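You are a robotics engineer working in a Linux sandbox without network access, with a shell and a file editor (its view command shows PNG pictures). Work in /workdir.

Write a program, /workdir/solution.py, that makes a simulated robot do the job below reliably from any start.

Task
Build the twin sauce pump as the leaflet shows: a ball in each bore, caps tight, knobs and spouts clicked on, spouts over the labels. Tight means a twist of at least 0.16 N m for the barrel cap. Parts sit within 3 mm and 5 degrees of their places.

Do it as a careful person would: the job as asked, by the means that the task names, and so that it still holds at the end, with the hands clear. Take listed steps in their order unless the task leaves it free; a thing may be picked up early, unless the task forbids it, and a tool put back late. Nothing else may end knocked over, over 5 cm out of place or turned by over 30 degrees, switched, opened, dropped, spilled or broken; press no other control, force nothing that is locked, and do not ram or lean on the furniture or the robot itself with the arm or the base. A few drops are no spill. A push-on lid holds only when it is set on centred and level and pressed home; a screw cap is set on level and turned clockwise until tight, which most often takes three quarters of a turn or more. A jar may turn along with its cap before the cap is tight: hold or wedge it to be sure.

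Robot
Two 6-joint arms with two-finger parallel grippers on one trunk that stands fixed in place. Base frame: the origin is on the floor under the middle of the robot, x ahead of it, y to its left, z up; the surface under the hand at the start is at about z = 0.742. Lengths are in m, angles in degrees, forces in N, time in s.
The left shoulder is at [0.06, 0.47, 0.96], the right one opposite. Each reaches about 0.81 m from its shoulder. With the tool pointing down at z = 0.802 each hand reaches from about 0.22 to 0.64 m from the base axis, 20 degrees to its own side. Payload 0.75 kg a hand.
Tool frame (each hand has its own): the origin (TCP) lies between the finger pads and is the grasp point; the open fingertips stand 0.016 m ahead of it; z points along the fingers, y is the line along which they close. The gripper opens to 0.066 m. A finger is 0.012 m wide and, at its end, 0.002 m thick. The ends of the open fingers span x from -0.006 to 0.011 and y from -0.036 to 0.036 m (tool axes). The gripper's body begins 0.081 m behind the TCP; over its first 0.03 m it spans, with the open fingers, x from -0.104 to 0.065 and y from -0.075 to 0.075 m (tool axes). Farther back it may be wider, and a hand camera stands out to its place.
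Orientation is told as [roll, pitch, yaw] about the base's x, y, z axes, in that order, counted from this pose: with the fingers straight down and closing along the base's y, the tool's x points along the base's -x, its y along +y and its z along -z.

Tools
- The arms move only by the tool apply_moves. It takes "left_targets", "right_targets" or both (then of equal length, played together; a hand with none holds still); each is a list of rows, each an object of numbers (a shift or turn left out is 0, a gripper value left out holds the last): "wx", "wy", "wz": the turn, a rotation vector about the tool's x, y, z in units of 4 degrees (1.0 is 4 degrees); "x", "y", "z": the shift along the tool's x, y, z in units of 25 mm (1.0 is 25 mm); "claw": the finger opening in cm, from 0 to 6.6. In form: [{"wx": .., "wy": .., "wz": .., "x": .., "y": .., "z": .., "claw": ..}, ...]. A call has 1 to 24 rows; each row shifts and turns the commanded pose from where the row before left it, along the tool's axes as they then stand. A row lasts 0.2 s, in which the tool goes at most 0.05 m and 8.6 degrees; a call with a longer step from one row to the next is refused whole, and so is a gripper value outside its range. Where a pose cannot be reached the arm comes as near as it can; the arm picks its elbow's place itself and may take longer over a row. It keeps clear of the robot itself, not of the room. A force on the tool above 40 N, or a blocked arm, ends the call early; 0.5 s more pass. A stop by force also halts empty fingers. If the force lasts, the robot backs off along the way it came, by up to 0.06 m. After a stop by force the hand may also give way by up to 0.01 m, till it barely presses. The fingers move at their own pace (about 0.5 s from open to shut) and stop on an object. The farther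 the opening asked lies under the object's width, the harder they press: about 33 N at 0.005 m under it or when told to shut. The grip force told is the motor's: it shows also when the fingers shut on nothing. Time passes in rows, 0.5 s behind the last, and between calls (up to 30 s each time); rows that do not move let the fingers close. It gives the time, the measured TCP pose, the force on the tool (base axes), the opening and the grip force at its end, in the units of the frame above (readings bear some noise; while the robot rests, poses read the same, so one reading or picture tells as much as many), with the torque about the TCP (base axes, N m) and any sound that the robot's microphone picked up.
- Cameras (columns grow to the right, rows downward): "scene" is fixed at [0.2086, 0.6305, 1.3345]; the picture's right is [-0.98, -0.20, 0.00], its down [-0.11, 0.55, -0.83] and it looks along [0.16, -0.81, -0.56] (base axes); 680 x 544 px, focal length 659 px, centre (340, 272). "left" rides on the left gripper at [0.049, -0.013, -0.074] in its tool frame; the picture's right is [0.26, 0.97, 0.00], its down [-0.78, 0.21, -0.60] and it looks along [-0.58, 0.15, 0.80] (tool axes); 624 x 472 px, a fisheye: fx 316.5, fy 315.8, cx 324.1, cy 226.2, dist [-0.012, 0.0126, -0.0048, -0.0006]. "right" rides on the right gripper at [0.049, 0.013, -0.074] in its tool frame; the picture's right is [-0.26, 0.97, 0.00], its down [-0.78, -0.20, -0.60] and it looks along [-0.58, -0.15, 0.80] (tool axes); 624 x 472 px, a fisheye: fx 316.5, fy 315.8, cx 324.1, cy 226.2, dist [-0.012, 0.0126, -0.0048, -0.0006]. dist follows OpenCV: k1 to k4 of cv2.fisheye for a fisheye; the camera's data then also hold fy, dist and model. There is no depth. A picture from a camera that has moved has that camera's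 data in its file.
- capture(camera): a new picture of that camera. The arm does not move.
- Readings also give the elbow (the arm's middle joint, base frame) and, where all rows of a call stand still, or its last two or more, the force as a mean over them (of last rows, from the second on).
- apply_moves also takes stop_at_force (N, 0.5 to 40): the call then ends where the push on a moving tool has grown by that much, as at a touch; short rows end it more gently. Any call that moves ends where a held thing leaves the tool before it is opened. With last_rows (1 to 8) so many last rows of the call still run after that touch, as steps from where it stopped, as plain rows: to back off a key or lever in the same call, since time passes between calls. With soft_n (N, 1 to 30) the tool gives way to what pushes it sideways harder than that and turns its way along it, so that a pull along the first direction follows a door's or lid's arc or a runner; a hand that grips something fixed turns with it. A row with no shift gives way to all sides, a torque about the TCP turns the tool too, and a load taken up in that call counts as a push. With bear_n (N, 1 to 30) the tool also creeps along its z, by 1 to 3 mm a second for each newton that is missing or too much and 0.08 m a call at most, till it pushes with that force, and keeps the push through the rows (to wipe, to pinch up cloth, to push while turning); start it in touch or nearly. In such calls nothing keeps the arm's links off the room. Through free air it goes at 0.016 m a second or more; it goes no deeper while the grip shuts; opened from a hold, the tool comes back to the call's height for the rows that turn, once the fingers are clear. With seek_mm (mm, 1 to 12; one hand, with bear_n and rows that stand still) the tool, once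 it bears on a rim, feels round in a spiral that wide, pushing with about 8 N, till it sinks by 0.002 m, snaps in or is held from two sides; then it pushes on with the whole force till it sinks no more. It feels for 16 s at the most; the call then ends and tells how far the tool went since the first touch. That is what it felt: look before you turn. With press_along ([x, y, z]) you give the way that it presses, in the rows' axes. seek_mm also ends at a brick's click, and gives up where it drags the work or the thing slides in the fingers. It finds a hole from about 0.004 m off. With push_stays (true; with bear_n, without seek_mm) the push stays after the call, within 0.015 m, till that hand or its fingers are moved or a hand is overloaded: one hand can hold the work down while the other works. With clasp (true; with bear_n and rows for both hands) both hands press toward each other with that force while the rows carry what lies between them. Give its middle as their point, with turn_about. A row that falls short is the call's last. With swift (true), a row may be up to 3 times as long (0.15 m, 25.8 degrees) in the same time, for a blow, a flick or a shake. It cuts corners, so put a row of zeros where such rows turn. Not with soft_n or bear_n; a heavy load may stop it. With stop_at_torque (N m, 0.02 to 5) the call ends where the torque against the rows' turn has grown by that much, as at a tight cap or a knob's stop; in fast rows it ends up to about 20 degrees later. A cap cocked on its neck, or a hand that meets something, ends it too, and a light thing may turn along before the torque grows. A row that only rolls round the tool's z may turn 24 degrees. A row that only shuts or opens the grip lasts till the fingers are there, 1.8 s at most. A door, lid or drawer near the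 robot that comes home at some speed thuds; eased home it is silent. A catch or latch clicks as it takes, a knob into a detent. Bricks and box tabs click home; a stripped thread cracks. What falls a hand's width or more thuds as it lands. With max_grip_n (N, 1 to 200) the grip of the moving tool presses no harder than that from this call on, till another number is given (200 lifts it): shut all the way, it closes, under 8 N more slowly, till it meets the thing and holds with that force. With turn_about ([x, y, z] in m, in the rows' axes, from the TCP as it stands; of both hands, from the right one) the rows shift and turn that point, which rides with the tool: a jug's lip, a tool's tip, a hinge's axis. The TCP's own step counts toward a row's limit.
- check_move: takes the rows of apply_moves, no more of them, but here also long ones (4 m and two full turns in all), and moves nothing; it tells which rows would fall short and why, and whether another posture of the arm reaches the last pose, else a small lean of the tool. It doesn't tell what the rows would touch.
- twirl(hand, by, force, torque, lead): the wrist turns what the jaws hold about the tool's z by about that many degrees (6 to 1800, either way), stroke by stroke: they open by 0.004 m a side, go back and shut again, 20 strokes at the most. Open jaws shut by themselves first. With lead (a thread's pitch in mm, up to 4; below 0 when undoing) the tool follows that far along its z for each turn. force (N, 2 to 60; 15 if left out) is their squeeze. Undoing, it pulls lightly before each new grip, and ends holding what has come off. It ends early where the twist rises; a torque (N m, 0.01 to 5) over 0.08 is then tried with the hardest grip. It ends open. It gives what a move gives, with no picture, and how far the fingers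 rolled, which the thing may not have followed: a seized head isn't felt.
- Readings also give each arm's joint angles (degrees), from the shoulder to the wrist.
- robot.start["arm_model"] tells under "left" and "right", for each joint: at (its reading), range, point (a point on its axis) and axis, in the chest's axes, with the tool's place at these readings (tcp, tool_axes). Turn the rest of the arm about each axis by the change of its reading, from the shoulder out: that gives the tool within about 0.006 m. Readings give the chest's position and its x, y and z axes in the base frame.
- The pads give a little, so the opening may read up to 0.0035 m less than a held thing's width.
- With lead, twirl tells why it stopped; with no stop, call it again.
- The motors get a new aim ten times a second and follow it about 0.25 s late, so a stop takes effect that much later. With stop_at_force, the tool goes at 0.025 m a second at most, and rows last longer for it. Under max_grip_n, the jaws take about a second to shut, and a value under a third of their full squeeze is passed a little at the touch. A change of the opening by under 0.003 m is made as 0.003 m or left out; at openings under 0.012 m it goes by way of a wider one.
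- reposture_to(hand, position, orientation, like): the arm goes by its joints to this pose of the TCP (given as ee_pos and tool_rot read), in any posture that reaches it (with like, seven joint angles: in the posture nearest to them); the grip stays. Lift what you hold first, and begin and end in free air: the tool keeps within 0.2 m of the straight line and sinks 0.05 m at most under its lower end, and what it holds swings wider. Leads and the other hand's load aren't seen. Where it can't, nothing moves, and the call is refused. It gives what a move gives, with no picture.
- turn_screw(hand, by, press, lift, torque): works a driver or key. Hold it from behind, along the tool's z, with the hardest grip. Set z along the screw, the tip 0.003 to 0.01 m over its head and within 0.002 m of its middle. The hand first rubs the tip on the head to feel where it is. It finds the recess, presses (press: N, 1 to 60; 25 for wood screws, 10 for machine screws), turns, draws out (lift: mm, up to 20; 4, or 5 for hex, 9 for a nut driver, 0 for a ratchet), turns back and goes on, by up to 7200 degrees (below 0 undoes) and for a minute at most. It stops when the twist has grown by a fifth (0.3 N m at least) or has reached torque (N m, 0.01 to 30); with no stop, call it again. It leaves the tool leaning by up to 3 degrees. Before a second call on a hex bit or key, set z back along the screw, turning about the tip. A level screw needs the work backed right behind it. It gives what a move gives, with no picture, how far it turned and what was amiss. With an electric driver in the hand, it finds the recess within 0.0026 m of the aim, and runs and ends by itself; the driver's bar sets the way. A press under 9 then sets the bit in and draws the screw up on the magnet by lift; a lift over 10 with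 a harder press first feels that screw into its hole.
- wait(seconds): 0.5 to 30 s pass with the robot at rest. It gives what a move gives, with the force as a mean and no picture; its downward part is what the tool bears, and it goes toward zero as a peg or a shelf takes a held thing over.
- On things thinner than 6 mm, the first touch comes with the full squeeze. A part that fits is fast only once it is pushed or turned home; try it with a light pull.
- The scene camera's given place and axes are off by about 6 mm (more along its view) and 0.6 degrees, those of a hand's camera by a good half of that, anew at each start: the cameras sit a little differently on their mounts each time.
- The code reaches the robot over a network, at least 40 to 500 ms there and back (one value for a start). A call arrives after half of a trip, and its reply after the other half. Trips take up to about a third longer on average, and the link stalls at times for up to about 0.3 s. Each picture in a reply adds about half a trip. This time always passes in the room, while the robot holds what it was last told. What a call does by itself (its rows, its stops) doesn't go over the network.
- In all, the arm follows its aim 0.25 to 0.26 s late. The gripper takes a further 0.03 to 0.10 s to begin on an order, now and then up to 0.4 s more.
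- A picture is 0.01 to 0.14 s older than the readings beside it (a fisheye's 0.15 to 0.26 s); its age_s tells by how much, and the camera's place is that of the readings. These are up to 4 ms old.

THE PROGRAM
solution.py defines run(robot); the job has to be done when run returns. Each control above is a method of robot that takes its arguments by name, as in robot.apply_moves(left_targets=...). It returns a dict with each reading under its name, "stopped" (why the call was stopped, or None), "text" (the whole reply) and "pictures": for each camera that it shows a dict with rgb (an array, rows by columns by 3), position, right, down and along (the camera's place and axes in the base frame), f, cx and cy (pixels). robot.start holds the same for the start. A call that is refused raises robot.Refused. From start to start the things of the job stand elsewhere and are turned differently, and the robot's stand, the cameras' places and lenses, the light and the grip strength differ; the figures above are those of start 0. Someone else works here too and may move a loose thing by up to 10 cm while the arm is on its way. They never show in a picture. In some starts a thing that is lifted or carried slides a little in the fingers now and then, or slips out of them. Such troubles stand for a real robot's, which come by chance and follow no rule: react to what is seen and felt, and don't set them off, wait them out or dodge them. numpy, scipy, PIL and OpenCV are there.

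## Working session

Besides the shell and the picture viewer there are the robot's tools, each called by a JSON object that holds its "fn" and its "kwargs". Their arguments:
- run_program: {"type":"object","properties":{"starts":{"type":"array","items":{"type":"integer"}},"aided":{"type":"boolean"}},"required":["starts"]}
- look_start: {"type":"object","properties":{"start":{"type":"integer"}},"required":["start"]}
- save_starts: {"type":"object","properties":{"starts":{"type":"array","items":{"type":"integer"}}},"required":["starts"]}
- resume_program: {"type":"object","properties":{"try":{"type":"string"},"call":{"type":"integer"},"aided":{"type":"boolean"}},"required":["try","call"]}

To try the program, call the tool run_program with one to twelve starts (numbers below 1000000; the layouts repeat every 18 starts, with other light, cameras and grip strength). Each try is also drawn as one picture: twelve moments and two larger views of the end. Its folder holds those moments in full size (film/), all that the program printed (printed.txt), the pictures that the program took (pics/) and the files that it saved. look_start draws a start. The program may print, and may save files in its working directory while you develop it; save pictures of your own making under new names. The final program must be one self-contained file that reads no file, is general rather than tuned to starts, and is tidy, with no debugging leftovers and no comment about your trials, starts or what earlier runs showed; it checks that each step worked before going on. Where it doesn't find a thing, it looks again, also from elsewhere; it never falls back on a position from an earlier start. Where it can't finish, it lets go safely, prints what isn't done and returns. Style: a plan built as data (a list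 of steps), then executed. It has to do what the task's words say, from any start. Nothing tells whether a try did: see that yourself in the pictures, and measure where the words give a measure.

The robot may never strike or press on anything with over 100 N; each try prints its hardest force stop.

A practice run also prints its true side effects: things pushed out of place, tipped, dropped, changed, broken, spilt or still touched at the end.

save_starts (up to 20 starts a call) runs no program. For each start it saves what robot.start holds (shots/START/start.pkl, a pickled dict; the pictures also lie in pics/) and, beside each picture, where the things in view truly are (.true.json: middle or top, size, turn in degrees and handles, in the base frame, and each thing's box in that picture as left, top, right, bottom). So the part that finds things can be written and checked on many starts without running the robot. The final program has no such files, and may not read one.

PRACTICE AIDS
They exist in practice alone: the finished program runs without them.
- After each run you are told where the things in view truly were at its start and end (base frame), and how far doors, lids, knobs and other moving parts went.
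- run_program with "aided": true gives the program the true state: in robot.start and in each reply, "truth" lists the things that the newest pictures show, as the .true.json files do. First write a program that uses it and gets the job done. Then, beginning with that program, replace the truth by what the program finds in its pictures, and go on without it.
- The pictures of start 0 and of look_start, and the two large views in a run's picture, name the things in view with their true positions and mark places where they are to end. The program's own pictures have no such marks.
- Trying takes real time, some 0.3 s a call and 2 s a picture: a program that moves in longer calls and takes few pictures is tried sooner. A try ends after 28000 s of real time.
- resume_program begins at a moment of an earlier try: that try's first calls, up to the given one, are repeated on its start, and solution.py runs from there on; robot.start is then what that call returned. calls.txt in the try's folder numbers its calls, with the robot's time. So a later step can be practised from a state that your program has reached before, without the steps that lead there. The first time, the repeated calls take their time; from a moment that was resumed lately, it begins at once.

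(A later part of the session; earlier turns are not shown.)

```bash
cd /workdir && cat src/e_arm.py
```

```text
# ---------------------------------------------------------------------------------------------
# The arms
# ---------------------------------------------------------------------------------------------

# Joints: waist, shoulder, elbow, forearm roll, wrist pitch, wrist roll.
DEAD_BAND = np.array([0.12, 0.72, 0.3, 0.06, 0.08, 0.08]) * DEG     # how far a moving joint trails
JOG = np.array([0, 0, 0, 0, 0, 1.6]) * DEG                           # makes the motors take up a small step
STIFFNESS = np.array([43, 265, 227, 10.4, 37, 10.4])                 # N m per radian
LOWEST_JOINTS = np.array([-150, -60, 22, -110, 15, -165]) * DEG
HIGHEST_JOINTS = np.array([150, 76, 155, 110, 120, 165]) * DEG
LONGEST_REACH = 0.59                                                 # from the shoulder to the wrist
# How far the joint zeros, the arm's stand, the camera's mount and the fingers are likely off.
ERROR_SPREAD = np.r_[np.array([15, 0.3, 0.4, 4, 3, 5]) * DEG, spread_of((500, 500, 10), (0.5, 0.5, 0.01)),
                     spread_of(4, 0.4), np.array([1, 1, 0.5]) * MM]
NO_ERRORS = np.r_[np.zeros(8), -TABLE_HEIGHT, np.zeros(12)]


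class Arm:
    """One arm. 'Read' poses are those of the motors; all others are true poses in the station frame."""

    def __init__(self, robot, name):
        self.robot, self.name, self.side = robot, name, 1 if name == "left" else -1
        start = robot.start
        model = start["arm_model"][name]
        shoulder, elbow, wrist = (np.array(model["point"][k]) for k in (1, 3, 5))
        self.shoulder = shoulder + start["chest position"]
        self.lengths = [np.linalg.norm(a - b) for a, b in ((shoulder, elbow), (elbow, wrist), (wrist, model["tcp"]))]
        self.errors = NO_ERRORS.copy()
        self.sightings, self.fingers = [], None
        self.note(start)
        self.aim = self.read            # the pose that the motors were last told
        self.wish = self.joints         # the joint angles that were meant by it
        self.bias, self.lead = np.zeros(6), np.zeros(6)     # what is added to them against sag and friction
        self.load = None                # the pose of the held part in the tool frame
        self.first_picture = picture = start["pictures"][name]
        axes = Rotation.from_matrix(np.stack([picture[k] for k in ("right", "down", "along")], 1)).as_matrix()
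        self.nominal_mount = inverse(self.read) @ pose(picture["position"], axes)

    # Kinematics

    def links(self, joints):
        """The frames of the six joints and of the tool, by the motors."""
        frames, frame = [], pose(self.shoulder)
        for value, axis, length in zip(joints, (Z, Y, Y, Z, Y, Z), (0, *self.lengths[:2], 0, 0, self.lengths[2])):
            frame = frame @ spun(value * axis)
            frames.append(frame)
            frame = frame @ pose(length * Z)
        return frames + [frame]

    def solve(self, frame):
        """The joint angles of a read pose."""
        upper, fore, hand = self.lengths
        wrist = frame[:3, 3] - hand * frame[:3, 2] - self.shoulder
        waist = np.arctan2(wrist[1], wrist[0])
        elbow = np.arccos(np.clip((wrist @ wrist - upper ** 2 - fore ** 2) / (2 * upper * fore), -1, 1))
        shoulder = angle(Z, wrist) - np.arctan2(fore * np.sin(elbow), upper + fore * np.cos(elbow))
        rest = (turn(waist * Z) @ turn((shoulder + elbow) * Y)).T @ frame[:3, :3]
        return np.array([waist, shoulder, elbow, np.arctan2(rest[1, 2], rest[0, 2]),
                         np.arccos(np.clip(rest[2, 2], -1, 1)), np.arctan2(rest[2, 1], -rest[2, 0])])

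    def tool_at(self, joints, errors=None):
        errors = self.errors if errors is None else errors
        return nudge(errors[6:12]) @ self.links(joints + errors[:6])[-1] @ pose(errors[18:])

    def mount(self, errors=None):
        return nudge((self.errors if errors is None else errors)[12:18]) @ self.nominal_mount

    def joints_for(self, tool):
        return wrapped(self.solve(inverse(nudge(self.errors[6:12])) @ tool @ pose(-self.errors[18:])) - self.errors[:6])

    def slack(self, tool):
        """How far the joints stay from their limits at this pose; below 0 it is out of reach."""
        joints = self.joints_for(tool)
        return min((joints - LOWEST_JOINTS).min(), (HIGHEST_JOINTS - joints).min())

    def jacobian(self, point):
        """How a point of the hand shifts and turns with each joint."""
        frames = nudge(self.errors[6:12]) @ self.links(self.joints + self.errors[:6])
        axes = np.array([frame[:3, k] for frame, k in zip(frames, (2, 1, 1, 2, 1, 2))])
        arms = point - frames[:6, :3, 3]
        return np.vstack([np.cross(axes, arms).T, axes.T])

    @property
    def tool(self):
        return self.tool_at(self.joints)

    @property
    def base(self):
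        return placed(nudge(self.errors[6:12]), self.shoulder)

    def heading(self, place):
        """The direction from the shoulder to a place."""
        return np.arctan2(place[1] - self.base[1], place[0] - self.base[0])

    def calibrate(self):
        """Fits the arm's errors to its sightings of the pump and of its own fingers."""
        def whiten(fit, floor):
            return np.linalg.cholesky(np.linalg.inv(np.linalg.inv(fit.firmness) + np.diag(floor ** 2))).T

        weights = [whiten(fit, spread_of(0.25, 0.05)) for _, _, fit in self.sightings]
        finger_weight = whiten(self.fingers, spread_of(0.15, 0.1))

        def misfit(errors):
            rows = [(errors - NO_ERRORS) / ERROR_SPREAD, finger_weight @ between(self.fingers.pose, nudge(-errors[12:18]))]
            for (joints, camera, fit), weight in zip(self.sightings, weights):
                seen = camera @ inverse(self.tool_at(joints, errors) @ self.mount(errors))
                rows.append(weight @ between(fit.pose, seen))
            return np.concatenate(rows)

        result = least_squares(misfit, self.errors, x_scale=ERROR_SPREAD / 10, loss="soft_l1")
        self.errors = result.x
        return np.linalg.norm(result.fun[len(NO_ERRORS) + 6:].reshape(-1, 6), axis=1)

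    # Talking to the robot

    def note(self, reply):
        axes = Rotation.from_euler("xyz", reply[self.name + "_tool_rot"], degrees=True).as_matrix()
        self.read = pose(reply[self.name + "_ee_pos"], axes @ np.diag([-1, 1, -1]))
        self.joints = self.solve(self.read)
        self.opening = reply[self.name + "_grip_width"]
        self.reply = reply

    def send(self, path, opening=None, rest=2, **options):
        """Commands a path of joint angles. Tells whether it ran to its end."""
        rows, frame = [], self.aim
        for joints in path:
            goal = self.links(joints)[-1]
            step = between(frame, goal)
            count = int(max(np.linalg.norm(step[:3]) / 0.045, np.linalg.norm(step[3:]) / (8.2 * DEG))) + 1
            for left in range(count, 0, -1):
                step = between(frame, goal) / left
                rows.append(dict(zip(("x", "y", "z", "wx", "wy", "wz"), np.r_[step[:3] / 0.025, step[3:] / (4 * DEG)].tolist())))
                frame = frame @ nudge(step)
        rows += [{"x": 0.0} for _ in range(rest)]
        if opening is not None:
            rows[0]["claw"] = float(np.clip(opening, 0, WIDEST) * 100)
        for first in range(0, len(rows), 24):
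            reply = self.robot.apply_moves(**{self.name + "_targets": rows[first:first + 24]}, **options)
            self.note(reply)
            if reply["stopped"] or "out of reach" in reply["text"]:
                self.aim, self.wish, self.bias, self.lead = self.read, self.joints, np.zeros(6), np.zeros(6)
                return False
        self.aim = frame
        return True

    def look(self):
        picture = self.robot.capture(camera=self.name)["pictures"][self.name]
        return View(picture, self.tool, self.mount(), self.opening, self.joints)

    # Moving

    def follow(self, path, **options):
        """Goes through these joint angles, leading each joint by its dead band."""
        commands = []
        for joints in path:
            self.lead = np.clip(self.lead + 6 * (joints - self.wish), -DEAD_BAND, DEAD_BAND)
            self.wish = joints
            commands.append(joints + self.bias + self.lead)
        if not self.send(commands, **options):
            raise Trouble(f"the {self.name} arm was stopped")

    def travel(self, path, **options):
        """A move through free air: what the joints fall short by is made up for in the next one."""
        self.follow(path, **options)
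        self.bias = self.bias + 0.7 * (self.wish - self.joints)

    def swing(self, start, end):
        """Joint angles, one set a row, that lead from one set to another with the wrist on a straight line."""
        wrists = [self.links(joints)[4][:3, 3] for joints in (start, end)]
        count = int(max(np.linalg.norm(wrists[1] - wrists[0]) / 0.03, np.abs(end - start).max() / (6 * DEG))) + 1
        path = []
        for share in np.linspace(0, 1, count + 1)[1:]:
            wrist = wrists[0] + share * (wrists[1] - wrists[0])
            path.append(np.r_[self.solve(pose(wrist + self.lengths[2] * Z))[:3], (start + share * (end - start))[3:]])
        return path

    def lifted(self, joints, level):
        """The joint angles with the wrist raised to a level, and drawn in as far as that needs."""
        tool = self.tool_at(joints)
        wrist = tool[:3, 3] - self.lengths[2] * tool[:3, 2] - self.base
        height = max(wrist[2], level - self.base[2])
        scale = min(1, np.sqrt(max(LONGEST_REACH ** 2 - height ** 2, 0.01)) / np.hypot(*wrist[:2]))
        shifted = pose(np.r_[wrist[:2] * scale, height] - wrist) @ tool
        return np.clip(self.joints_for(shifted), LOWEST_JOINTS, HIGHEST_JOINTS)

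    def facing(self, target, distance, heading, lean, roll=0.0):
        """The tool pose from which the camera sees a target just beyond the fingertips."""
        eye = self.mount()[:3, 3]
        sight = unit(np.array([0, 0, 0.1]) - eye)
        tool = pointing(target, heading, lean, roll)
        return tool @ pose(-eye - distance * sight)

    def line(self, goal, pace):
        """Joint angles, one set a row, that lead straight to a pose."""
        start = self.tool_at(self.wish)
        step = between(start, goal)
        count = int(max(np.linalg.norm(step[:3]) / pace, np.linalg.norm(step[3:]) / (5 * DEG))) + 1
        return [self.joints_for(start @ nudge(step * k / count)) for k in range(1, count + 1)]

    def glide(self, goal, pace=8 * MM):
        self.follow(self.line(goal, pace), rest=1)

    def descend(self, goal, point):
        """Comes down to a pose in free air, and brings a point of the hand closely to its place there."""
        if self.tool[2, 3] - goal[2, 3] > 16 * MM:
            self.travel(self.line(raised(goal, 8 * MM), 10 * MM), rest=1)
        self.glide(goal)
        self.trim(point)

    def trim(self, point, tolerance=0.55 * MM):
        """Takes out what a point of the hand is off sideways, by the wrist, which has little friction."""
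        weights = np.r_[1, 1, 0, [0.02] * 3]
        for _ in range(5):
            goal, here = self.tool_at(self.wish), placed(self.tool, point)
            miss = np.r_[placed(goal, point) - here, Rotation.from_matrix(goal[:3, :3] @ self.tool[:3, :3].T).as_rotvec()]
            if np.hypot(*miss[:2]) < tolerance:
                return
            self.bias[3:] += 0.8 * np.linalg.lstsq(self.jacobian(here)[:, 3:] * weights[:, None], miss * weights, rcond=None)[0]
            self.lead[1:3] *= 0.5
            self.follow([self.wish + JOG, self.wish], rest=2)

    def jaws(self, opening, force=200):
        self.send([], opening=opening, rest=4, max_grip_n=force)

    def press(self, point, force, rows=4, rest=2):
        """Pushes on what the hand touches at a point with this force (N, in the station's axes)."""
        torques = self.jacobian(point)[:3].T @ force
        start = self.solve(self.aim)
        end = self.joints + self.bias + torques / STIFFNESS + DEAD_BAND * np.tanh(torques / STIFFNESS / DEAD_BAND * 2)
        return self.send([start + (end - start) * k / rows for k in range(1, rows + 1)], rest=rest)
```

```bash
cd /workdir && cat src/f_room.py src/g_grips.py src/h_station.py
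```

```text
# ---------------------------------------------------------------------------------------------
# Keeping clear of things
# ---------------------------------------------------------------------------------------------

def box_skin(x0, x1, y0, y1, z0, z1):
    """Points on the faces of a box that is given in mm."""
    ticks = [np.linspace(a, b, int((b - a) / 15) + 2) for a, b in ((x0, x1), (y0, y1), (z0, z1))]
    points = np.stack(np.meshgrid(*ticks), -1).reshape(-1, 3)
    return points[((points == [x0, y0, z0]) | (points == [x1, y1, z1])).any(1)] * MM


def finger_skin():
    tip, shank = np.array(FINGER_TIP), np.array(FINGER_SHANK)
    levels = [tip + share * (shank - tip) for share in np.linspace(0, 1, 9)] + [np.array(FINGER_ROOT[:4])]
    return np.vstack([level[::2] + share * (level[1::2] - level[::2]) for level in levels for share in np.linspace(0, 1, 5)])


HAND_SKIN = np.vstack([box_skin(-35, 35, -75, 75, -111, -81), box_skin(-104, -35, -27, 27, -130, -81),
                       box_skin(30, 65, -30, 30, -111, -68), box_skin(-40, 40, -45, 45, -230, -111)])
FINGER_SKIN = finger_skin()
LEAFLET_FOOT, LEAFLET_LEAN, LEAFLET_WIDTH, LEAFLET_TOP = 0.187, 30 * DEG, 0.42, 0.262


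def fingers_at(tool, opening):
    return placed(tool, np.vstack([finger(FINGER_SKIN, opening, side) for side in (-1, 1)]))


class Room:
    """What the hands must keep clear of: the table, the leaflet, posts and blocks."""

    def __init__(self, posts=(), blocks=(), leaflet=None):
        self.posts = np.array(posts).reshape(-1, 4)         # x, y, radius, top
        self.blocks = np.array(blocks).reshape(-1, 5)       # x, y, half length, half width, top
        self.leaflet = leaflet                              # the least and the greatest y that it covers

    def gap(self, points):
        """The smallest distance of these points from anything that stands on the table."""
        x, y, z = points.T[:, :, None]
        posts = self.posts[self.posts[:, 3] > z.min() - 0.03].T
        blocks = self.blocks.T
        sideways = np.hstack([np.hypot(x - posts[0], y - posts[1]) - posts[2],
                              np.maximum(np.abs(x - blocks[0]) - blocks[2], np.abs(y - blocks[1]) - blocks[3])])
        least = np.maximum(sideways, z - np.r_[posts[3], blocks[4]]).min(initial=1)
        if self.leaflet is None:
            return least
        before = (LEAFLET_FOOT - x) * np.cos(LEAFLET_LEAN) + z * np.sin(LEAFLET_LEAN)
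        return min(least, np.max([before, self.leaflet[0] - y, y - self.leaflet[1], z - LEAFLET_TOP], axis=0).min())

    def clearance(self, tool, opening):
        """The room left round the hand; its body counts as a little larger than it is."""
        body = placed(tool, HAND_SKIN)
        return min(min(self.gap(body), body[:, 2].min()) - 4 * MM, self.gap(fingers_at(tool, opening)))

    def route(self, arm, goal, load=None):
        """A path of joint angles to the goal; the load is given as points in the tool frame."""
        def room_at(tool):
            carried = placed(tool, PAD[None] if load is None else load)
            return min(self.clearance(tool, arm.opening), self.gap(carried), carried[:, 2].min())

        start, end = arm.wish, arm.joints_for(goal)
        wanted = min(15 * MM, room_at(arm.tool) - 2 * MM, room_at(goal) - 2 * MM)
        best = (-np.inf, None)
        for level in (0, *np.arange(0.28, 0.56, 0.04)):
            stops = [start, arm.lifted(start, level), arm.lifted(end, level), end] if level else [start, end]
            path = [joints for a, b in zip(stops, stops[1:]) if np.abs(a - b).max() > 1e-3 for joints in arm.swing(a, b)]
            checked = path + [(a + b) / 2 for a, b in zip(path, path[1:])]
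            least = min((room_at(arm.tool_at(joints)) for joints in checked), default=1)
            if least >= wanted:
                return path or [end]
            best = max(best, (least, path), key=lambda pair: pair[0])
        if best[0] < min(wanted, 2 * MM):
            raise Trouble(f"the {arm.name} arm has no free way")
        return best[1]


# ---------------------------------------------------------------------------------------------
# Choosing how to hold a part
# ---------------------------------------------------------------------------------------------

HEADINGS = np.arange(0, 360, 15) * DEG
LEANS = np.array([0, 10, -10, 18, -18, 26, -26, 33, -33, 40, 46]) * DEG
LOOK_BACK = 50 * MM         # so far back from its grip the hand looks at a part before it takes it
LIFT = 28 * MM


@dataclass(eq=False)
class Part:
    kind: Kind
    pose: np.ndarray
    built: bool = False

    @property
    def place(self):
        return placed(self.pose, self.kind.grip * Z)

    @property
    def tilt(self):
        return angle(self.pose[:3, 2], Z)


@dataclass
class Transfer:
    """A way to take a part and to bring it to a pose."""
    cost: float
    arm: Arm
    part: Part
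    grip: np.ndarray        # the tool's pose in the part's frame
    goal: np.ndarray


def grip_on(kind, heading, lean):
    return pointing(kind.grip * Z, heading, lean) @ pose(-HOLD)


def gape(kind, room_beside=6 * MM):
    return min(kind.width + 2 * room_beside, WIDEST)


def backed(tool, distance):
    return tool @ pose(-distance * Z)


def effort(arm, room, kind, tool, rise):
    """How awkward it is to hold a part at a tool pose, to rise from it and to back off; inf if impossible."""
    slack = min(arm.slack(frame) for frame in (tool, raised(tool, rise), backed(tool, LOOK_BACK)))
    if slack < 0 or fingers_at(tool, kind.width)[:, 2].min() < 0.8 * MM:
        return np.inf
    clearance = min(room.clearance(frame, gape(kind)) for frame in (tool, backed(tool, LOOK_BACK)))
    if clearance < 1 * MM:
        return np.inf
    rolls = np.abs(arm.joints_for(tool)[[3, 5]])
    return (max(0, 12 - clearance / MM) / 6) ** 2 + (max(0, 14 - slack / DEG) / 12) ** 2 + rolls @ [0.3, 0.1]


def grip_fits(kind, grip):
    """Whether the fingers stay clear of the rest of the part."""
    return Room(kind.shape.posts(pose()), leaflet=None).clearance(grip, kind.width + 7 * MM) > 2.5 * MM


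def best_transfer(arm, room, part, goal, rise, strokes=(0,)):
    """The easiest way for an arm to bring an upright part to the goal, or None.

    There it has to rise by the given height, and to turn the part by each of the strokes.
    """
    kind, best = part.kind, None
    for lean in LEANS:
        strain = (abs(lean) / (22 * DEG)) ** 2
        if best and strain >= best.cost:
            break
        grips = [grip_on(kind, heading, lean) for heading in HEADINGS]
        taking = np.array([effort(arm, room, kind, part.pose @ grip, LIFT) for grip in grips])
        if taking.min() == np.inf:
            continue
        setting = np.array([effort(arm, room, kind, goal @ grip, rise) for grip in grips])
        for stroke in strokes:
            setting += [np.inf if arm.slack(goal @ spun(stroke * Z) @ grip) < 0 else 0 for grip in grips]
        if kind is SPOUT:
            taking += [0 if grip_fits(kind, grip) else np.inf for grip in grips]
            first = second = (taking + setting).argmin()
        else:
            first, second = taking.argmin(), setting.argmin()
        cost = strain + taking[first] + setting[second]
        if cost < (best.cost if best else np.inf):
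            best = Transfer(cost, arm, part, grips[first], goal @ spun((HEADINGS[second] - HEADINGS[first]) * Z))
    return best


# ---------------------------------------------------------------------------------------------
# The station as the robot knows it
# ---------------------------------------------------------------------------------------------

HOLDER_X, HOLDER_Y, STAND_TOP, HOLDER_TOP = 120 * MM, 245 * MM, 12 * MM, 33 * MM
FIXED_POSTS = [post for side in (-1, 1) for post in (
    (BARREL_X * MM, side * SIDE_Y * MM, 18 * MM, BARREL_TOP * MM),
    (OUTLET_X * MM, side * SIDE_Y * MM, 15.5 * MM, 35 * MM),
    (OUTLET_X * MM, side * SIDE_Y * MM, 12.5 * MM, OUTLET_TOP * MM),
    (HOLDER_X, side * HOLDER_Y, 19 * MM, HOLDER_TOP))]
# The pump's plate, the two stands, and the next station's things.
FIXED_BLOCKS = [(0, 0, 0.055, 0.09, 0.006), (0.122, 0.195, 0.023, 0.073, STAND_TOP), (0.122, -0.195, 0.023, 0.073, STAND_TOP),
                (0, -0.6, 0.4, 0.26, 0.08)]
TRUNK_FRONT, TRUNK_TOP = 0.123, -0.128      # the edge of the robot's own platform, from a shoulder
# Poses of the left hand (the right one mirrors them). Lookouts: x, y in the base frame, heading,
# lean. Pump views: heading from the line of the arm, lean, roll, distance. Survey: x, y on the mat.
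LOOKOUTS = [(0.30, 0.13, -10, 10), (0.36, 0.10, -35, 18), (0.28, 0.04, 0, 25), (0.38, 0.22, -50, 15)]
PUMP_VIEWS = [(0, 20, 0, 0.28), (25, 25, 0, 0.26), (55, 30, 0, 0.26), (30, 20, -60, 0.24), (0, 15, -80, 0.24),
              (0, 45, 0, 0.30), (-35, 30, 0, 0.24), (-10, 20, 70, 0.24), (0, 5, 0, 0.22)]
SURVEY = [(-0.14, 0.08), (-0.14, 0.24), (0.02, 0.26), (0.17, 0.25), (0.17, 0.08)]


class Station:
    """The two arms, the parts and the free room between them."""

    def __init__(self, robot):
        self.arms = [Arm(robot, name) for name in ("left", "right")]
        self.parts, self.views = [], []
        self.leaflet = (-0.3, 0.3)
        self.working = None

    def room(self, *without):
        posts = [post for part in self.parts if part not in without for post in part.kind.shape.posts(part.pose)]
        if not self.parts:
            posts = [(HOLDER_X, side * HOLDER_Y, 10 * MM, STAND_TOP + PLUNGER.height) for side in (-1, 1)]
        shoulder = max((arm.base for arm in self.arms if arm.sightings), key=lambda base: base[0])
        trunk = (shoulder[0] - 0.2, 0, 0.2 + TRUNK_FRONT, 1, shoulder[2] + TRUNK_TOP)
        return Room(FIXED_POSTS + posts, FIXED_BLOCKS + [trunk], self.leaflet)

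    def park(self, arm):
        rest = pointing(arm.base * [1, 1, 0] + [0.21, -arm.side * 0.05, 0.28], 0)
        if len(arm.sightings):
            arm.travel(self.room().route(arm, rest))
        else:
            arm.travel(arm.swing(arm.joints, arm.joints_for(rest)))

    def go(self, arm, goal, held=None):
        """Moves a hand through free air, with the other one out of its way."""
        if self.working not in (None, arm):
            self.park(self.working)
        self.working = arm
        load = placed(arm.load, held.kind.shape.skin) if held else None
        arm.travel(self.room(held).route(arm, goal, load), rest=3)

    def vantage(self, arm, target, distance, heading, lean=0.0, roll=0.0):
        """A free pose that looks at the target, leaning as little more as needed; or None."""
        room = self.room()
        for more in np.arange(0, 45, 5) * DEG:
            goal = arm.facing(target, distance, heading, lean + more, roll)
            if arm.slack(goal) > 2 * DEG and room.clearance(goal, arm.opening) > 0.02 and placed(goal, PAD)[2] > 0.04:
                return goal
        return None

    def sight_pump(self, arm, view, guess, spread):
        view.locate(arm.tool_at(view.joints), arm.mount())
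        fit = fit_shape(PUMP, guess, [view], spread, (10, 8, 6, 4, 3, 2, 2))
        if fit.match < 0.72 or fit.count < 280:
            return False
        arm.sightings.append((view.joints, view.camera, fit))
        arm.calibrate()
        return True

    def find_pump(self, arm):
        """Finds the hand's fingers and then the pump, from lookouts high above the table."""
        views = []
        for x, y, heading, lean in LOOKOUTS:
            goal = pointing([x, arm.side * y, 0.27], arm.side * heading * DEG, lean * DEG)
            arm.travel(arm.swing(arm.joints, arm.joints_for(goal)), rest=3)
            views.append(arm.look())
            if len(views) < 2:
                continue
            arm.fingers = fit_fingers([arm.first_picture] + [view.picture for view in views], arm.nominal_mount)
            arm.errors[12:18] = between(arm.fingers.pose, pose())
            found = []
            for view in views:
                view.locate(view.tool, arm.mount())
                found.append((*find_labels(view, np.array([0.4, 0, 0.005]), 0.22, np.arange(-14, 15, 2) * DEG), view))
            for merit, guess, view in sorted(found, key=lambda entry: -entry[0]):
                if arm.fingers.match > 0.6 and merit > 0.2 and self.sight_pump(arm, view, guess, spread_of(20, 6)):
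                    return
        raise Trouble(f"the {arm.name} camera does not find the pump")

    def calibrate(self, arm):
        """Looks at the pump from many sides, and then over the arm's half of the mat."""
        self.find_pump(arm)
        self.working, views = arm, []
        middle = 30 * MM * Z
        wishes = [(middle, distance, arm.heading(middle) + arm.side * heading * DEG, lean * DEG, arm.side * roll * DEG)
                  for heading, lean, roll, distance in PUMP_VIEWS]
        wishes += [(np.array([x, arm.side * y, 0]), 0.33, -arm.side * 10 * DEG) for x, y in SURVEY]
        for wish in wishes:
            goal = self.vantage(arm, *wish)
            if goal is None:
                continue
            self.go(arm, goal)
            views.append(arm.look())
            guess = pose()
            if len(arm.sightings) < 4:
                merit, found = find_labels(views[-1], np.array([-0.047, 0, 0.005]), 0.05, np.arange(-8, 9, 2) * DEG)
                guess = found if merit > 0.3 else guess
            self.sight_pump(arm, views[-1], guess, spread_of(12, 4))
        if len(arm.sightings) < 5:
            raise Trouble(f"the {arm.name} camera does not see the pump well enough")
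        for view in views:
            view.locate(arm.tool_at(view.joints), arm.mount())
        self.views += views
        self.park(arm)
        self.working = None
```

```bash
cd /workdir && cat dev/hook.py dev/x3.py dev/x4.py dev/lg.py dev/lay.py dev/ut.py
```

```text
# ======================= dev only =======================
import pickle, time, base64, zlib
np.set_printoptions(precision=2, suppress=True, linewidth=200)
LOG=dict(calls=[],looks=[],notes=[],snaps=[],first=0)
SNAP=None
class Rec:
    def __init__(s,r):
        s.r=r; s.start=r.start; s.Refused=r.Refused; s.shots=0; s.truth=r.start.get('truth')
        if SNAP:
            s.snap=pickle.loads(zlib.decompress(base64.b64decode(SNAP))); s.start=s.snap['start']; LOG['first']=s.snap['call']
        LOG['start']={**s.start,'pictures':{h:{k:v for k,v in p.items() if k!='rgb'} for h,p in s.start['pictures'].items()}}
        LOG['start0']=LOG['start']; LOG['pictures0']=None if SNAP else s.start['pictures']
    def __getattr__(s,n):
        f=getattr(s.r,n)
        def g(**kw):
            out=f(**kw)
            d={k:v for k,v in out.items() if k!='pictures'}
            if out.get('truth'): s.truth=out['truth']
            if n=='capture':
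                s.shots+=1; d['cam']={k:v for k,v in out['pictures'][kw['camera']].items() if k!='rgb'}; d['shot']=s.shots
            LOG['calls'].append((n,kw,d)); return out
        return g
TAG=['']
_look=Arm.look
def _logged(self):
    v=_look(self)
    LOG['looks'].append(dict(tag=TAG[0],hand=self.name,call=LOG['first']+len(LOG['calls']),shot=self.robot.shots,joints=self.joints.copy(),tool=v.tool.copy(),mount=self.mount(),opening=self.opening,cam=LOG['calls'][-1][2]['cam'],
        load=None if self.load is None else self.load.copy(),truth=LOG['calls'][-1][2].get('truth')))
    v.shot=self.robot.shots
    return v
Arm.look=_logged
def note(*a,**k): LOG['notes'].append((LOG['first']+len(LOG['calls']),a,k))
def save(): pickle.dump(LOG,open('log.pkl','wb'))
KINDS_={k.name:k for k in [BALL,SPOUT,PLUNGER,SPRING,KNOB,*CAPS.values(),*COLLARS.values()]}
ARMKEYS=('errors','bias','lead','wish','aim','read','joints','opening','load')
def snap(st,label,**extra):
    import copy
    d=dict(label=label,call=LOG['first']+len(LOG['calls']),start=LOG['start'],extra=copy.deepcopy(extra),leaflet=st.leaflet,working=st.arms.index(st.working) if st.working else None,
        arms=[{k:copy.deepcopy(getattr(a,k)) for k in ARMKEYS} for a in st.arms],
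        parts=[{**copy.deepcopy({k:v for k,v in vars(p).items() if k!='kind'}),'kind':p.kind.name} for p in st.parts])
    LOG['snaps'].append(d)
def restore(st,d):
    for a,s in zip(st.arms,d['arms']): a.wish=s['joints']; vars(a).update(s); a.sightings=[None]*9
    st.leaflet=d['leaflet']; st.working=None if d['working'] is None else st.arms[d['working']]
    st.parts=[Part(**{**p,'kind':KINDS_[p['kind']]}) for p in d['parts']]
    return d['extra']
def origin_of(T):
    pl=np.array([t['centre'] for t in T if t['name']=='plunger']); m=pl.mean(0)
    if len(pl)<2: m=pl[0]-[0,0.245*np.sign(pl[0][1]),0]
    return np.array([m[0]-0.12,m[1],0.742])
def run(robot):
    robot=Rec(robot)
    try: work(robot)
    finally: save()

def truth_parts(st,T,O):
    names={'valve ball':BALL,'plunger':PLUNGER,'return spring':SPRING,'plunger knob':KNOB,'spout':SPOUT}
    for t in T:
        c=np.array(t['centre'])-O; k=names.get(t['name'])
        if k is None:
            votes=[]
            for v in st.views:
                px=v.project(c+[0.009,0,t['size'][2]/2])
                if v.shows(px): r,y=colours(v.rgb); votes.append(int(r[int(px[1]),int(px[0])])-int(y[int(px[1]),int(px[0])]))
            k=(CAPS if 'cap' in t['name'] else COLLARS)['red' if sum(votes)>0 else 'yellow']
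        if k is SPOUT:
            best=None
            for s in(-1,1):
                for yaw in np.arange(0,360,20)*DEG:
                    R=turn(yaw*Z)@aligning(np.array([-0.1,s*0.77,-0.63]),Z); F=pose(c-R@np.array([-15,0,21.6])*MM,R)
                    vs=sorted(st.views,key=lambda v:np.linalg.norm(v.eye-c)+(not v.shows(v.project(c))))[:4]
                    m=np.nanmean([likeness(k,F,np.zeros((1,3)),v)[0] for v in vs])
                    if best is None or m>best[0]: best=(m,F,vs)
            f=fit_shape(k.shape,best[1],best[2],spread_of(4,10),(8,6,4,3,2,2)); print('spout',best[0],f.match); st.parts.append(Part(k,f.pose))
        else: st.parts.append(Part(k,pose(np.r_[c[:2],t['foot_top_z'][0]-0.742])))
def work(robot):
    st=Station(robot); TAG[0]='cal'
    st.park(st.arms[1])
    for a in st.arms: st.calibrate(a); note('errors',a.name,a.errors.copy()); print(len(a.sightings),a.calibrate())
    T={(t['name'],tuple(np.round(t['centre'],2))):t for L in [robot.start['truth']]+[l['truth'] for l in LOG['looks']] for t in L}
    O=origin_of(robot.start['truth']); truth_parts(st,list(T.values()),O); st.leaflet=(-0.21,0.255)
    print(len(st.parts),[p.kind.name for p in st.parts]); snap(st,'ready',O=O)

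def extra_text(arm):
    keep=[l for l in arm.reply['text'].split('\n') if not l.startswith(('time_s','left_','right_','chest','left joints','right joints'))]
    return ' | '.join(keep)
def say(arm,what,point=None):
    p=placed(arm.tool,HOLD) if arm.load is None else (arm.tool@arm.load)[:3,3]
    print(' ',what,(p/MM).round(1),'w%.1f g%.0f'%(arm.opening/MM,arm.reply[arm.name+'_grasp_force']),'dz %.1f'%((arm.tool[2,3]-arm.tool_at(arm.wish)[2,3])/MM),extra_text(arm))
def truth_near(robot,O,name,p):
    T=[t for t in robot.truth or [] if name.split()[-1] in t['name'] and ('knob' in name)==('knob' in t['name'])]
    if not T: return None
    t=min(T,key=lambda t:np.linalg.norm(np.array(t['centre'])-O-p)); return '%s z%s tilt %s yaw %s'%((np.array(t['centre'])-O)/MM,(np.array(t['foot_top_z'])-0.742)/MM,t['tilt'],t['yaw'])
def shot(arm,tag): TAG[0]=tag; return arm.look()
def take(st,t):
    arm,part=t.arm,t.part; k=part.kind; tool=part.pose@t.grip
    arm.jaws(gape(k)); st.go(arm,backed(tool,LOOK_BACK)); shot(arm,'over '+k.name)
    arm.descend(backed(tool,10*MM),HOLD); arm.glide(tool,11*MM)
    e=(placed(arm.tool,HOLD)-placed(tool,HOLD))/MM
    arm.jaws(0,k.squeeze); arm.load=inverse(t.grip); print(k.name,arm.name,'lean %.0f'%(angle(tool[:3,2],-Z)/DEG),'miss',e); say(arm,'shut')
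    arm.glide(raised(tool,LIFT)); shot(arm,'held '+k.name)
def hover(st,t,z):
    arm=t.arm; goal=raised(t.goal,z-t.goal[2,3])@t.grip; point=arm.load[:3,3]
    st.go(arm,raised(goal,17*MM),t.part); shot(arm,'hover '+t.part.kind.name); arm.descend(goal,point); say(arm,'hover')
def down(arm,d,pace=8*MM):
    arm.glide(raised(arm.tool_at(arm.wish),-d),pace)
def sink(arm,lowest,step=4*MM):
    while True:
        z=(arm.tool@arm.load)[2,3]
        if z<lowest: return
        down(arm,step)
        if z-(arm.tool@arm.load)[2,3]<step*0.4: say(arm,'touch'); return
def release(st,t,rise=30*MM,more=10*MM):
    arm=t.arm; t.part.pose=arm.tool@arm.load
    arm.jaws(t.part.kind.width+more); arm.load=None; say(arm,'open')
    arm.wish=arm.joints; arm.glide(raised(arm.tool,rise),8*MM); shot(arm,'left '+t.part.kind.name); print('  truth',truth_near(arm.robot,ORIGIN[0],t.part.kind.name,t.part.place))
def choose(st,kind,goal,rise,**kw):
    ts=[best_transfer(a,st.room(p),p,goal,rise,**kw) for p in st.parts if p.kind is kind and not p.built for a in st.arms]
    return min([t for t in ts if t],key=lambda t:t.cost)
def peer(st,arm,target,tag,dist=0.13):
    g=st.vantage(arm,target,dist,arm.heading(target),5*DEG)
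    if g is not None: st.go(arm,g); shot(arm,tag)
ORIGIN=[None]
def ball(st,x,y,top):
    goal=pose(np.array([x,y,top])*MM); t=choose(st,BALL,goal,25*MM); take(st,t); hover(st,t,goal[2,3]+6*MM); down(t.arm,6*MM); release(st,t,more=6*MM); st.parts.remove(t.part)
def right_up(st,part,l1,l2,G):
    u=part.pose[:3,2]; best=None; room=st.room(part); hold=placed(part.pose,13*MM*Z)
    for a in st.arms:
        for lean in(l1,l1-10,l1-20):
            head=np.arctan2(-u[1],-u[0]); tool=pointing(hold,head,lean*DEG)@pose(-HOLD); grip=inverse(part.pose)@tool
            c=effort(a,room,part.kind,tool,LIFT)+(l1-lean)/5
            if c==np.inf: continue
            for h in HEADINGS:
                for dx in(0,0.03,0.06):
                    F=pointing(hold+dx*X,h,-l2*DEG)@pose(-HOLD)@inverse(grip); F=raised(F,-placed(F,SPOUT_SHAPE.skin)[:,2].min()); c2=c+effort(a,room,part.kind,raised(F@grip,-6*MM),LIFT)+dx*20
                    if room.gap(placed(F,SPOUT_SHAPE.skin))<0.025: continue
                    if c2<(best.cost if best else np.inf): best=Transfer(c2,a,part,grip,F)
    t=best; arm=t.arm; take(st,t); u=t.goal[:3,2]; tau=angle(u,Z); print('  tilt',tau/DEG)
    hover(st,t,t.goal[2,3]+4*MM); down(arm,5*MM); arm.jaws(0,G); say(arm,'down'); shot(arm,'down'); print('  truth',truth_near(arm.robot,ORIGIN[0],'spout',part.place))
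    axis=unit(np.cross(u,Z)); c=t.goal[:3,3]+16*MM*unit(np.cross(axis,np.cross(axis,Z)*0+u)*-1); c=min([c,2*t.goal[:3,3]-c],key=lambda p:p[2]); tool=t.goal@t.grip; h0=placed(tool,HOLD)
    path=[]
    for a in np.linspace(0,tau-8*DEG,10)[1:]:
        p=c+turn(axis*a)@(h0-c); path.append(arm.joints_for(pose(p-h0-2*MM*Z)@tool))
    arm.follow(path,rest=1); say(arm,'rolled'); shot(arm,'rolled'); print('  truth',truth_near(arm.robot,ORIGIN[0],'spout',part.place))
    release(st,t,LIFT,12*MM); part.pose=pose(c)@spun(axis*tau)@pose(-c)@t.goal
    F=part.pose; F=pose(F[:3,3]*[1,1,0],aligning(F[:3,2],Z)@F[:3,:3]); arm.jaws(WIDEST); peer(st,arm,F[:3,3]+15*MM*Z,'upright'); v=arm.look()
    sh=np.stack(np.meshgrid(*[np.arange(-20,21,2)*MM]*2,[0]),-1).reshape(-1,3); res=[]
    for yaw in np.arange(-30,31,10)*DEG:
        m=np.nan_to_num(likeness(SPOUT,F@spun(yaw*Z),sh,v)); res.append((m.max(),pose(sh[m.argmax()])@F@spun(yaw*Z)))
    m,F=max(res,key=lambda r:r[0]); f=fit_shape(SPOUT_SHAPE,F,[v],spread_of((3,3,0.3),(0.5,0.5,10))); print('  fit',m,f.match,f.pose[:3,3]/MM,np.arctan2(f.pose[1,0],f.pose[0,0])/DEG); part.pose=f.pose
def push(arm,forces):
    for f in forces: arm.press(arm.tool@arm.load@[0,0,0,1]@np.eye(4)[:,:3],-f*Z); say(arm,'press %d'%f)
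def spout(st,y,*a):
    goal=pose(np.array([OUTLET_X,y,36])*MM); p=min([p for p in st.parts if p.kind is SPOUT and not p.built],key=lambda p:abs(p.place[1]-y*4*MM))
    right_up(st,p,*a); snap(st,'up%d'%y,O=ORIGIN[0]); t=min([t for t in[best_transfer(a,st.room(p),p,goal,25*MM) for a in st.arms] if t],key=lambda t:t.cost); take(st,t); hover(st,t,52*MM); sink(t.arm,20*MM,3*MM)
    push(t.arm,(4,8,12,16,20,24,28,0)); release(st,t,45*MM); p.built=True
def work(robot):
    st=Station(robot); ex=restore(st,robot.snap); ORIGIN[0]=ex['O']
    for y,a in((50,(40,36,4)),(-50,(30,36,2))): spout(st,y,*a); snap(st,'spout%d'%y,**ex)
from sol import *
import pickle,glob,ut,time
np.set_printoptions(precision=2,suppress=True,linewidth=220)
class FR: pass
class Run:
    def __init__(s,name):
        s.dir=glob.glob(f'/workdir/runs/{name}*')[0]; s.L=pickle.load(open(s.dir+'/log.pkl','rb'))
        s.files=sorted([f for f in glob.glob(s.dir+'/pics/*.png')],key=lambda f:int(f.split('/')[-1].split('_')[0]))
        s.files=s.files[len(s.files)-sum(c[0]=='capture' for c in s.L['calls']):]
        s.looks=s.L['looks']; s.calls=s.L['calls']; s.notes=s.L['notes']
    def arm(s,h):
        r=FR(); r.start=s.L.get('start0',s.L['start']); a=Arm(r,h)
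        for n,x,k in s.notes:
            if x[0]=='errors' and x[1]==h: a.errors=x[2]
        return a
    def pic(s,l): return {**l['cam'],'rgb':cv2.imread(s.files[l['shot']-1])[:,:,::-1].copy()}
    def view(s,l,arm=None):
        if arm is None: return View(s.pic(l),l['tool'],l['mount'],l['opening'],l['joints'])
        return View(s.pic(l),arm.tool_at(l['joints']),arm.mount(),l['opening'],l['joints'])
def bgr(v,g=0.75): return np.ascontiguousarray((255*(v.rgb[:,:,::-1]/255.)**g).astype(np.uint8))
def crop(v,centre,half,out=400,shapes=(),g=0.75):
    c=v.project(centre); s=out/2/(half*316/np.linalg.norm(centre-v.eye))
    M=np.array([[s,0,out/2-s*c[0]],[0,s,out/2-s*c[1]]]); im=cv2.warpAffine(bgr(v,g),M,(out,out),flags=cv2.INTER_CUBIC)
    for sh,fr in shapes:
        p,_=sh.outline(placed(inverse(fr),v.eye)); px=v.project(placed(fr,p)); ok=v.shows(px)
        for q,o in zip(px*s+M[:,2],ok): cv2.circle(im,(int(round(q[0]*4)),int(round(q[1]*4))),4,(0,255,0) if o else (255,128,0),-1,cv2.LINE_AA,2)
    return im
def rows_to(frame,rows):
    out=[]
    for r in rows:
        frame=frame@nudge(np.array([r.get(k,0)*0.025 for k in 'xyz']+[r.get(k,0)*4*DEG for k in('wx','wy','wz')])); out.append(frame)
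    return out
def trace(R,h):
    a=R.arm(h); aim=a.aim; out=[]
    for i,(n,kw,d) in enumerate(R.calls):
        if h+'_targets' in kw:
            fr=rows_to(aim,kw[h+'_targets']); aim=fr[-1]; a.note(d)
            out.append((i,a.solve(aim),a.joints.copy(),d,len(fr)))
            if d['stopped']: aim=a.read
    return out
def arms007(name):
    R=Run(name); E=pickle.load(open('/workdir/dev/E007.pkl','rb')); A={}
    for h in('left','right'): A[h]=R.arm(h); A[h].errors=E[name,h]
    return R,A
def groups(name,tag):
    R,A=arms007(name); G={}
    for l in R.looks:
        if l['tag']==tag: G.setdefault(tuple(l['truth'][1]),(l['truth'][0],[]))[1].append(R.view(l,A[l['hand']]))
    return [(np.array(c),t,vs) for c,(t,vs) in G.items()]
def mosaic(vs,z=0,xr=(-0.3,0.32),yr=(-0.42,0.42),res=0.001,grid=0.05):
    xs=np.arange(xr[1],xr[0],-res); ys=np.arange(yr[1],yr[0],-res); P=np.stack(np.meshgrid(xs,ys,[z],indexing='ij'),-1)[:,:,0]
    best=np.zeros(P.shape[:2]); im=np.zeros(P.shape,np.uint8)
    for v in vs:
        px=v.project(P); d=np.linalg.norm(P-v.eye,axis=2); q=v.shows(px)*(v.eye[2]/d)**3/d
        c=cv2.remap(bgr(v),px[...,0].astype(np.float32),px[...,1].astype(np.float32),cv2.INTER_CUBIC); im[q>best]=c[q>best]; best=np.maximum(best,q)
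    for x in np.arange(np.ceil(xr[0]/grid)*grid,xr[1],grid):
        for y in np.arange(np.ceil(yr[0]/grid)*grid,yr[1],grid): cv2.drawMarker(im,(int(round((yr[1]-y)/res)),int(round((xr[1]-x)/res))),(0,255,0),0,5)
        cv2.putText(im,'%d'%round(x*1000),(0,int((xr[1]-x)/res)),0,0.4,(0,255,0),1)
    for y in np.arange(np.ceil(yr[0]/grid)*grid,yr[1],grid): cv2.putText(im,'%d'%round(y*1000),(int((yr[1]-y)/res)-12,im.shape[0]-4),0,0.4,(0,255,0),1)
    return im
KINDS_={k.name:k for k in [BALL,SPOUT,PLUNGER,SPRING,KNOB,*CAPS.values(),*COLLARS.values()]}
def station(R,label):
    d=[s for s in R.L['snaps'] if str(s['label'])==str(label)][-1]; r=FR(); r.start=d['start']; st=Station(r)
    for a,s in zip(st.arms,d['arms']): vars(a).update(s); a.sightings=[None]*9
    st.leaflet=d['leaflet']; st.parts=[Part(**{**p,'kind':KINDS_[p['kind']]}) for p in d['parts']]; return st
import json,glob,numpy as np,pickle
def layout(k):
    T={}
    for f in glob.glob(f'/workdir/shots/{k}/pics/*.true.json'):
        j=json.load(open(f)); j=j if isinstance(j,list) else j.get('things',j.get('truth'))
        for t in j: T[t['name'],tuple(t['centre'])]=t
    T=list(T.values()); pl=np.array([t['centre'] for t in T if t['name']=='plunger']); m=pl.mean(0)
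    if len(pl)<2: m=pl[0]-[0,0.245*np.sign(pl[0][1]),0]
    O=np.array([m[0]-0.12,m[1],0.742]); return O,T
if __name__=='__main__':
    for k in range(18):
        O,T=layout(k); P=np.array([t['centre'] for t in T])-O
        d=np.linalg.norm(P[:,None,:2]-P[None,:,:2],axis=2)+np.eye(len(P)); r=np.array([max(t['size'][:2])/2 if t['name']!='spout' else 0.025 for t in T]); g=d-r-r[:,None]
        print(k,len(T),O[:2].round(2),'gap %d'%(g.min()*1000),' '.join('%s(%d,%d%s)'%(t['name'].split()[-1],p[0]*1000,p[1]*1000,' t%d'%t['tilt'] if t['tilt'] not in(0,129) else '') for t,p in zip(T,P) if t['name']!='plunger' and (p[0]>0.15 or p[0]<-0.175 or abs(p[1])>0.28 or t['tilt'] not in (0,129))))
import pickle,numpy as np,cv2
def load(run):
    return pickle.load(open(f'/workdir/runs/{run}/log.pkl','rb'))
def caps(L,tag=None):
    return [e for e in L['log'] if e['kind']=='cap' and (tag is None or e['tag']==tag)]
def img(e): return e['pictures'][e['hand']]['rgb'][:,:,::-1].copy()
def sheet(ims,cols,path,scale=1,flip=False,labels=None):
    out=[]
    for i,im in enumerate(ims):
        im=np.ascontiguousarray(im[::-1,::-1] if flip else im)
        if scale!=1: im=cv2.resize(im,None,fx=scale,fy=scale,interpolation=cv2.INTER_CUBIC if scale>1 else cv2.INTER_AREA)
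        im=im.copy(); cv2.putText(im,str(i if labels is None else labels[i]),(5,18),0,0.55,(0,255,0),2); out.append(im)
    H=max(o.shape[0] for o in out); W=max(o.shape[1] for o in out)
    out=[cv2.copyMakeBorder(o,0,H-o.shape[0],0,W-o.shape[1],cv2.BORDER_CONSTANT) for o in out]
    while len(out)%cols: out.append(out[0]*0)
    cv2.imwrite(path,np.vstack([np.hstack(out[i:i+cols]) for i in range(0,len(out),cols)]))
from scipy.spatial.transform import Rotation as Rot
class Cam:
    def __init__(s,pic,p=None,R=None):
        s.pic=pic; s.p=np.array(pic['position'],float) if p is None else p
        if R is None:
            R=np.stack([pic['right'],pic['down'],pic['along']],1); u,_,vt=np.linalg.svd(R); R=u@vt
        s.R=R; s.f=np.array([pic['f'],pic.get('fy',pic['f'])]); s.c=np.array([pic['cx'],pic['cy']]); s.k=pic.get('dist')
    def moved(s,x):
        return Cam(s.pic,s.p+x[:3],Rot.from_rotvec(x[3:6]).as_matrix()@s.R)
    def proj(s,P):
        q=(np.asarray(P,float)-s.p)@s.R
        if s.k is None: return q[...,:2]/q[...,2:]*s.f+s.c
        r=np.hypot(q[...,0],q[...,1])+1e-12; t=np.arctan2(r,q[...,2]); t2=t*t;k=s.k
        td=t*(1+t2*(k[0]+t2*(k[1]+t2*(k[2]+t2*k[3]))))
        return q[...,:2]*(td/r)[...,None]*s.f+s.c
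    def ray(s,uv):
        m=(np.asarray(uv,float)-s.c)/s.f
        if s.k is None: q=np.concatenate([m,np.ones_like(m[...,:1])],-1)
        else:
            td=np.linalg.norm(m,axis=-1)+1e-12; t=td.copy();k=s.k
            for _ in range(6):
                t2=t*t; t=td/(1+t2*(k[0]+t2*(k[1]+t2*(k[2]+t2*k[3]))))
            q=np.concatenate([m*(np.sin(t)/td)[...,None],np.cos(t)[...,None]],-1)
        d=q@s.R.T; return d/np.linalg.norm(d,axis=-1,keepdims=True)
    def onz(s,uv,z):
        d=s.ray(uv); return s.p+d*((z-s.p[2])/d[...,2])[...,None]
def top(cam,z,xr,yr,res=0.001):
    xs=np.arange(xr[1],xr[0],-res); ys=np.arange(yr[1],yr[0],-res)
    X,Y=np.meshgrid(xs,ys,indexing='ij'); uv=cam.proj(np.stack([X,Y,X*0+z],-1)).astype(np.float32)
    return cv2.remap(cam.pic['rgb'][:,:,::-1].copy(),uv[...,0],uv[...,1],cv2.INTER_CUBIC)
def cam(e): return Cam(e['pictures'][e['hand']])
def grid(im,xr,yr,res,step):
    for x in np.arange(np.ceil(xr[0]/step)*step,xr[1],step):
        r=int(round((xr[1]-x)/res)); cv2.line(im,(0,r),(8,r),(0,255,0),1); cv2.putText(im,'%.2f'%x,(10,r+4),0,0.35,(0,255,0),1)
    for y in np.arange(np.ceil(yr[0]/step)*step,yr[1],step):
        c=int(round((yr[1]-y)/res)); cv2.line(im,(c,im.shape[0]-8),(c,im.shape[0]),(0,255,0),1); cv2.putText(im,'%.2f'%y,(c-14,im.shape[0]-10),0,0.35,(0,255,0),1)
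    return im
R0=np.diag([-1.,1,-1])
def RR(rpy): return Rot.from_euler('xyz',rpy,degrees=True).as_matrix()@R0
def rotv(v): return Rot.from_rotvec(v).as_matrix()
class Kin:
    def __init__(s,st,h):
        m=st['arm_model'][h]; k=[0,1,3,4,5,6]; c=np.array(st['chest position'])
        s.q0=np.radians(m['at'])[k]; s.pt=np.array(m['point'])[k]+c; s.ax=np.array(m['axis'])[k]; s.ax/=np.linalg.norm(s.ax,axis=1)[:,None]
        s.p0=np.array(m['tcp'])+c; u,_,vt=np.linalg.svd(np.array(m['tool_axes']).T); s.R0=u@vt
    def fk(s,q,full=False):
        R=np.eye(3); t=np.zeros(3); A=[];P=[]
        for i in range(6):
            A.append(R@s.ax[i]); P.append(R@s.pt[i]+t)
            Ri=rotv(s.ax[i]*(q[i]-s.q0[i])); t=t+R@(s.pt[i]-Ri@s.pt[i]); R=R@Ri
        p=R@s.p0+t; R=R@s.R0
        if not full: return p,R
        A=np.array(A);P=np.array(P); return p,R,np.vstack([np.cross(A,p-P).T,A.T]),A,P
    def ik(s,p,R,q):
        q=q.copy()
        for _ in range(20):
            p1,R1,J,_,_=s.fk(q,True); e=np.r_[p-p1,Rot.from_matrix(R@R1.T).as_rotvec()]
            q+=np.linalg.solve(J,e)
            if np.abs(e).max()<1e-8: break
        return q
def qread(e,h): return np.radians(e[h+'_joint angles'])[[0,1,3,4,5,6]]
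def pose(e,h): return np.array(e[h+'_ee_pos']),RR(e[h+'_tool_rot'])
def sideview(c,base,rr,zr,res=0.0001,axis=np.array([0,0,1.]),tick=0.005):
    d=c.p-base; d=d-axis*(d@axis); d/=np.linalg.norm(d); u=np.cross(axis,d)
    Z,U=np.meshgrid(np.arange(zr[1],zr[0],-res),np.arange(-rr,rr,res),indexing='ij')
    uv=c.proj(base+U[...,None]*u+Z[...,None]*axis).astype(np.float32)
    im=cv2.remap(c.pic['rgb'][:,:,::-1].copy(),uv[...,0],uv[...,1],cv2.INTER_CUBIC)
    for z in np.arange(np.ceil(zr[0]/tick)*tick,zr[1],tick):
        for x in np.arange(-np.floor(rr/tick)*tick,rr,tick):
            cv2.circle(im,(int(round((x+rr)/res)),int(round((zr[1]-z)/res))),1,(0,255,0),-1)
        cv2.putText(im,'%d'%round(z*1000),(0,int((zr[1]-z)/res)+4),0,0.35,(0,255,0),1)
    return im
```

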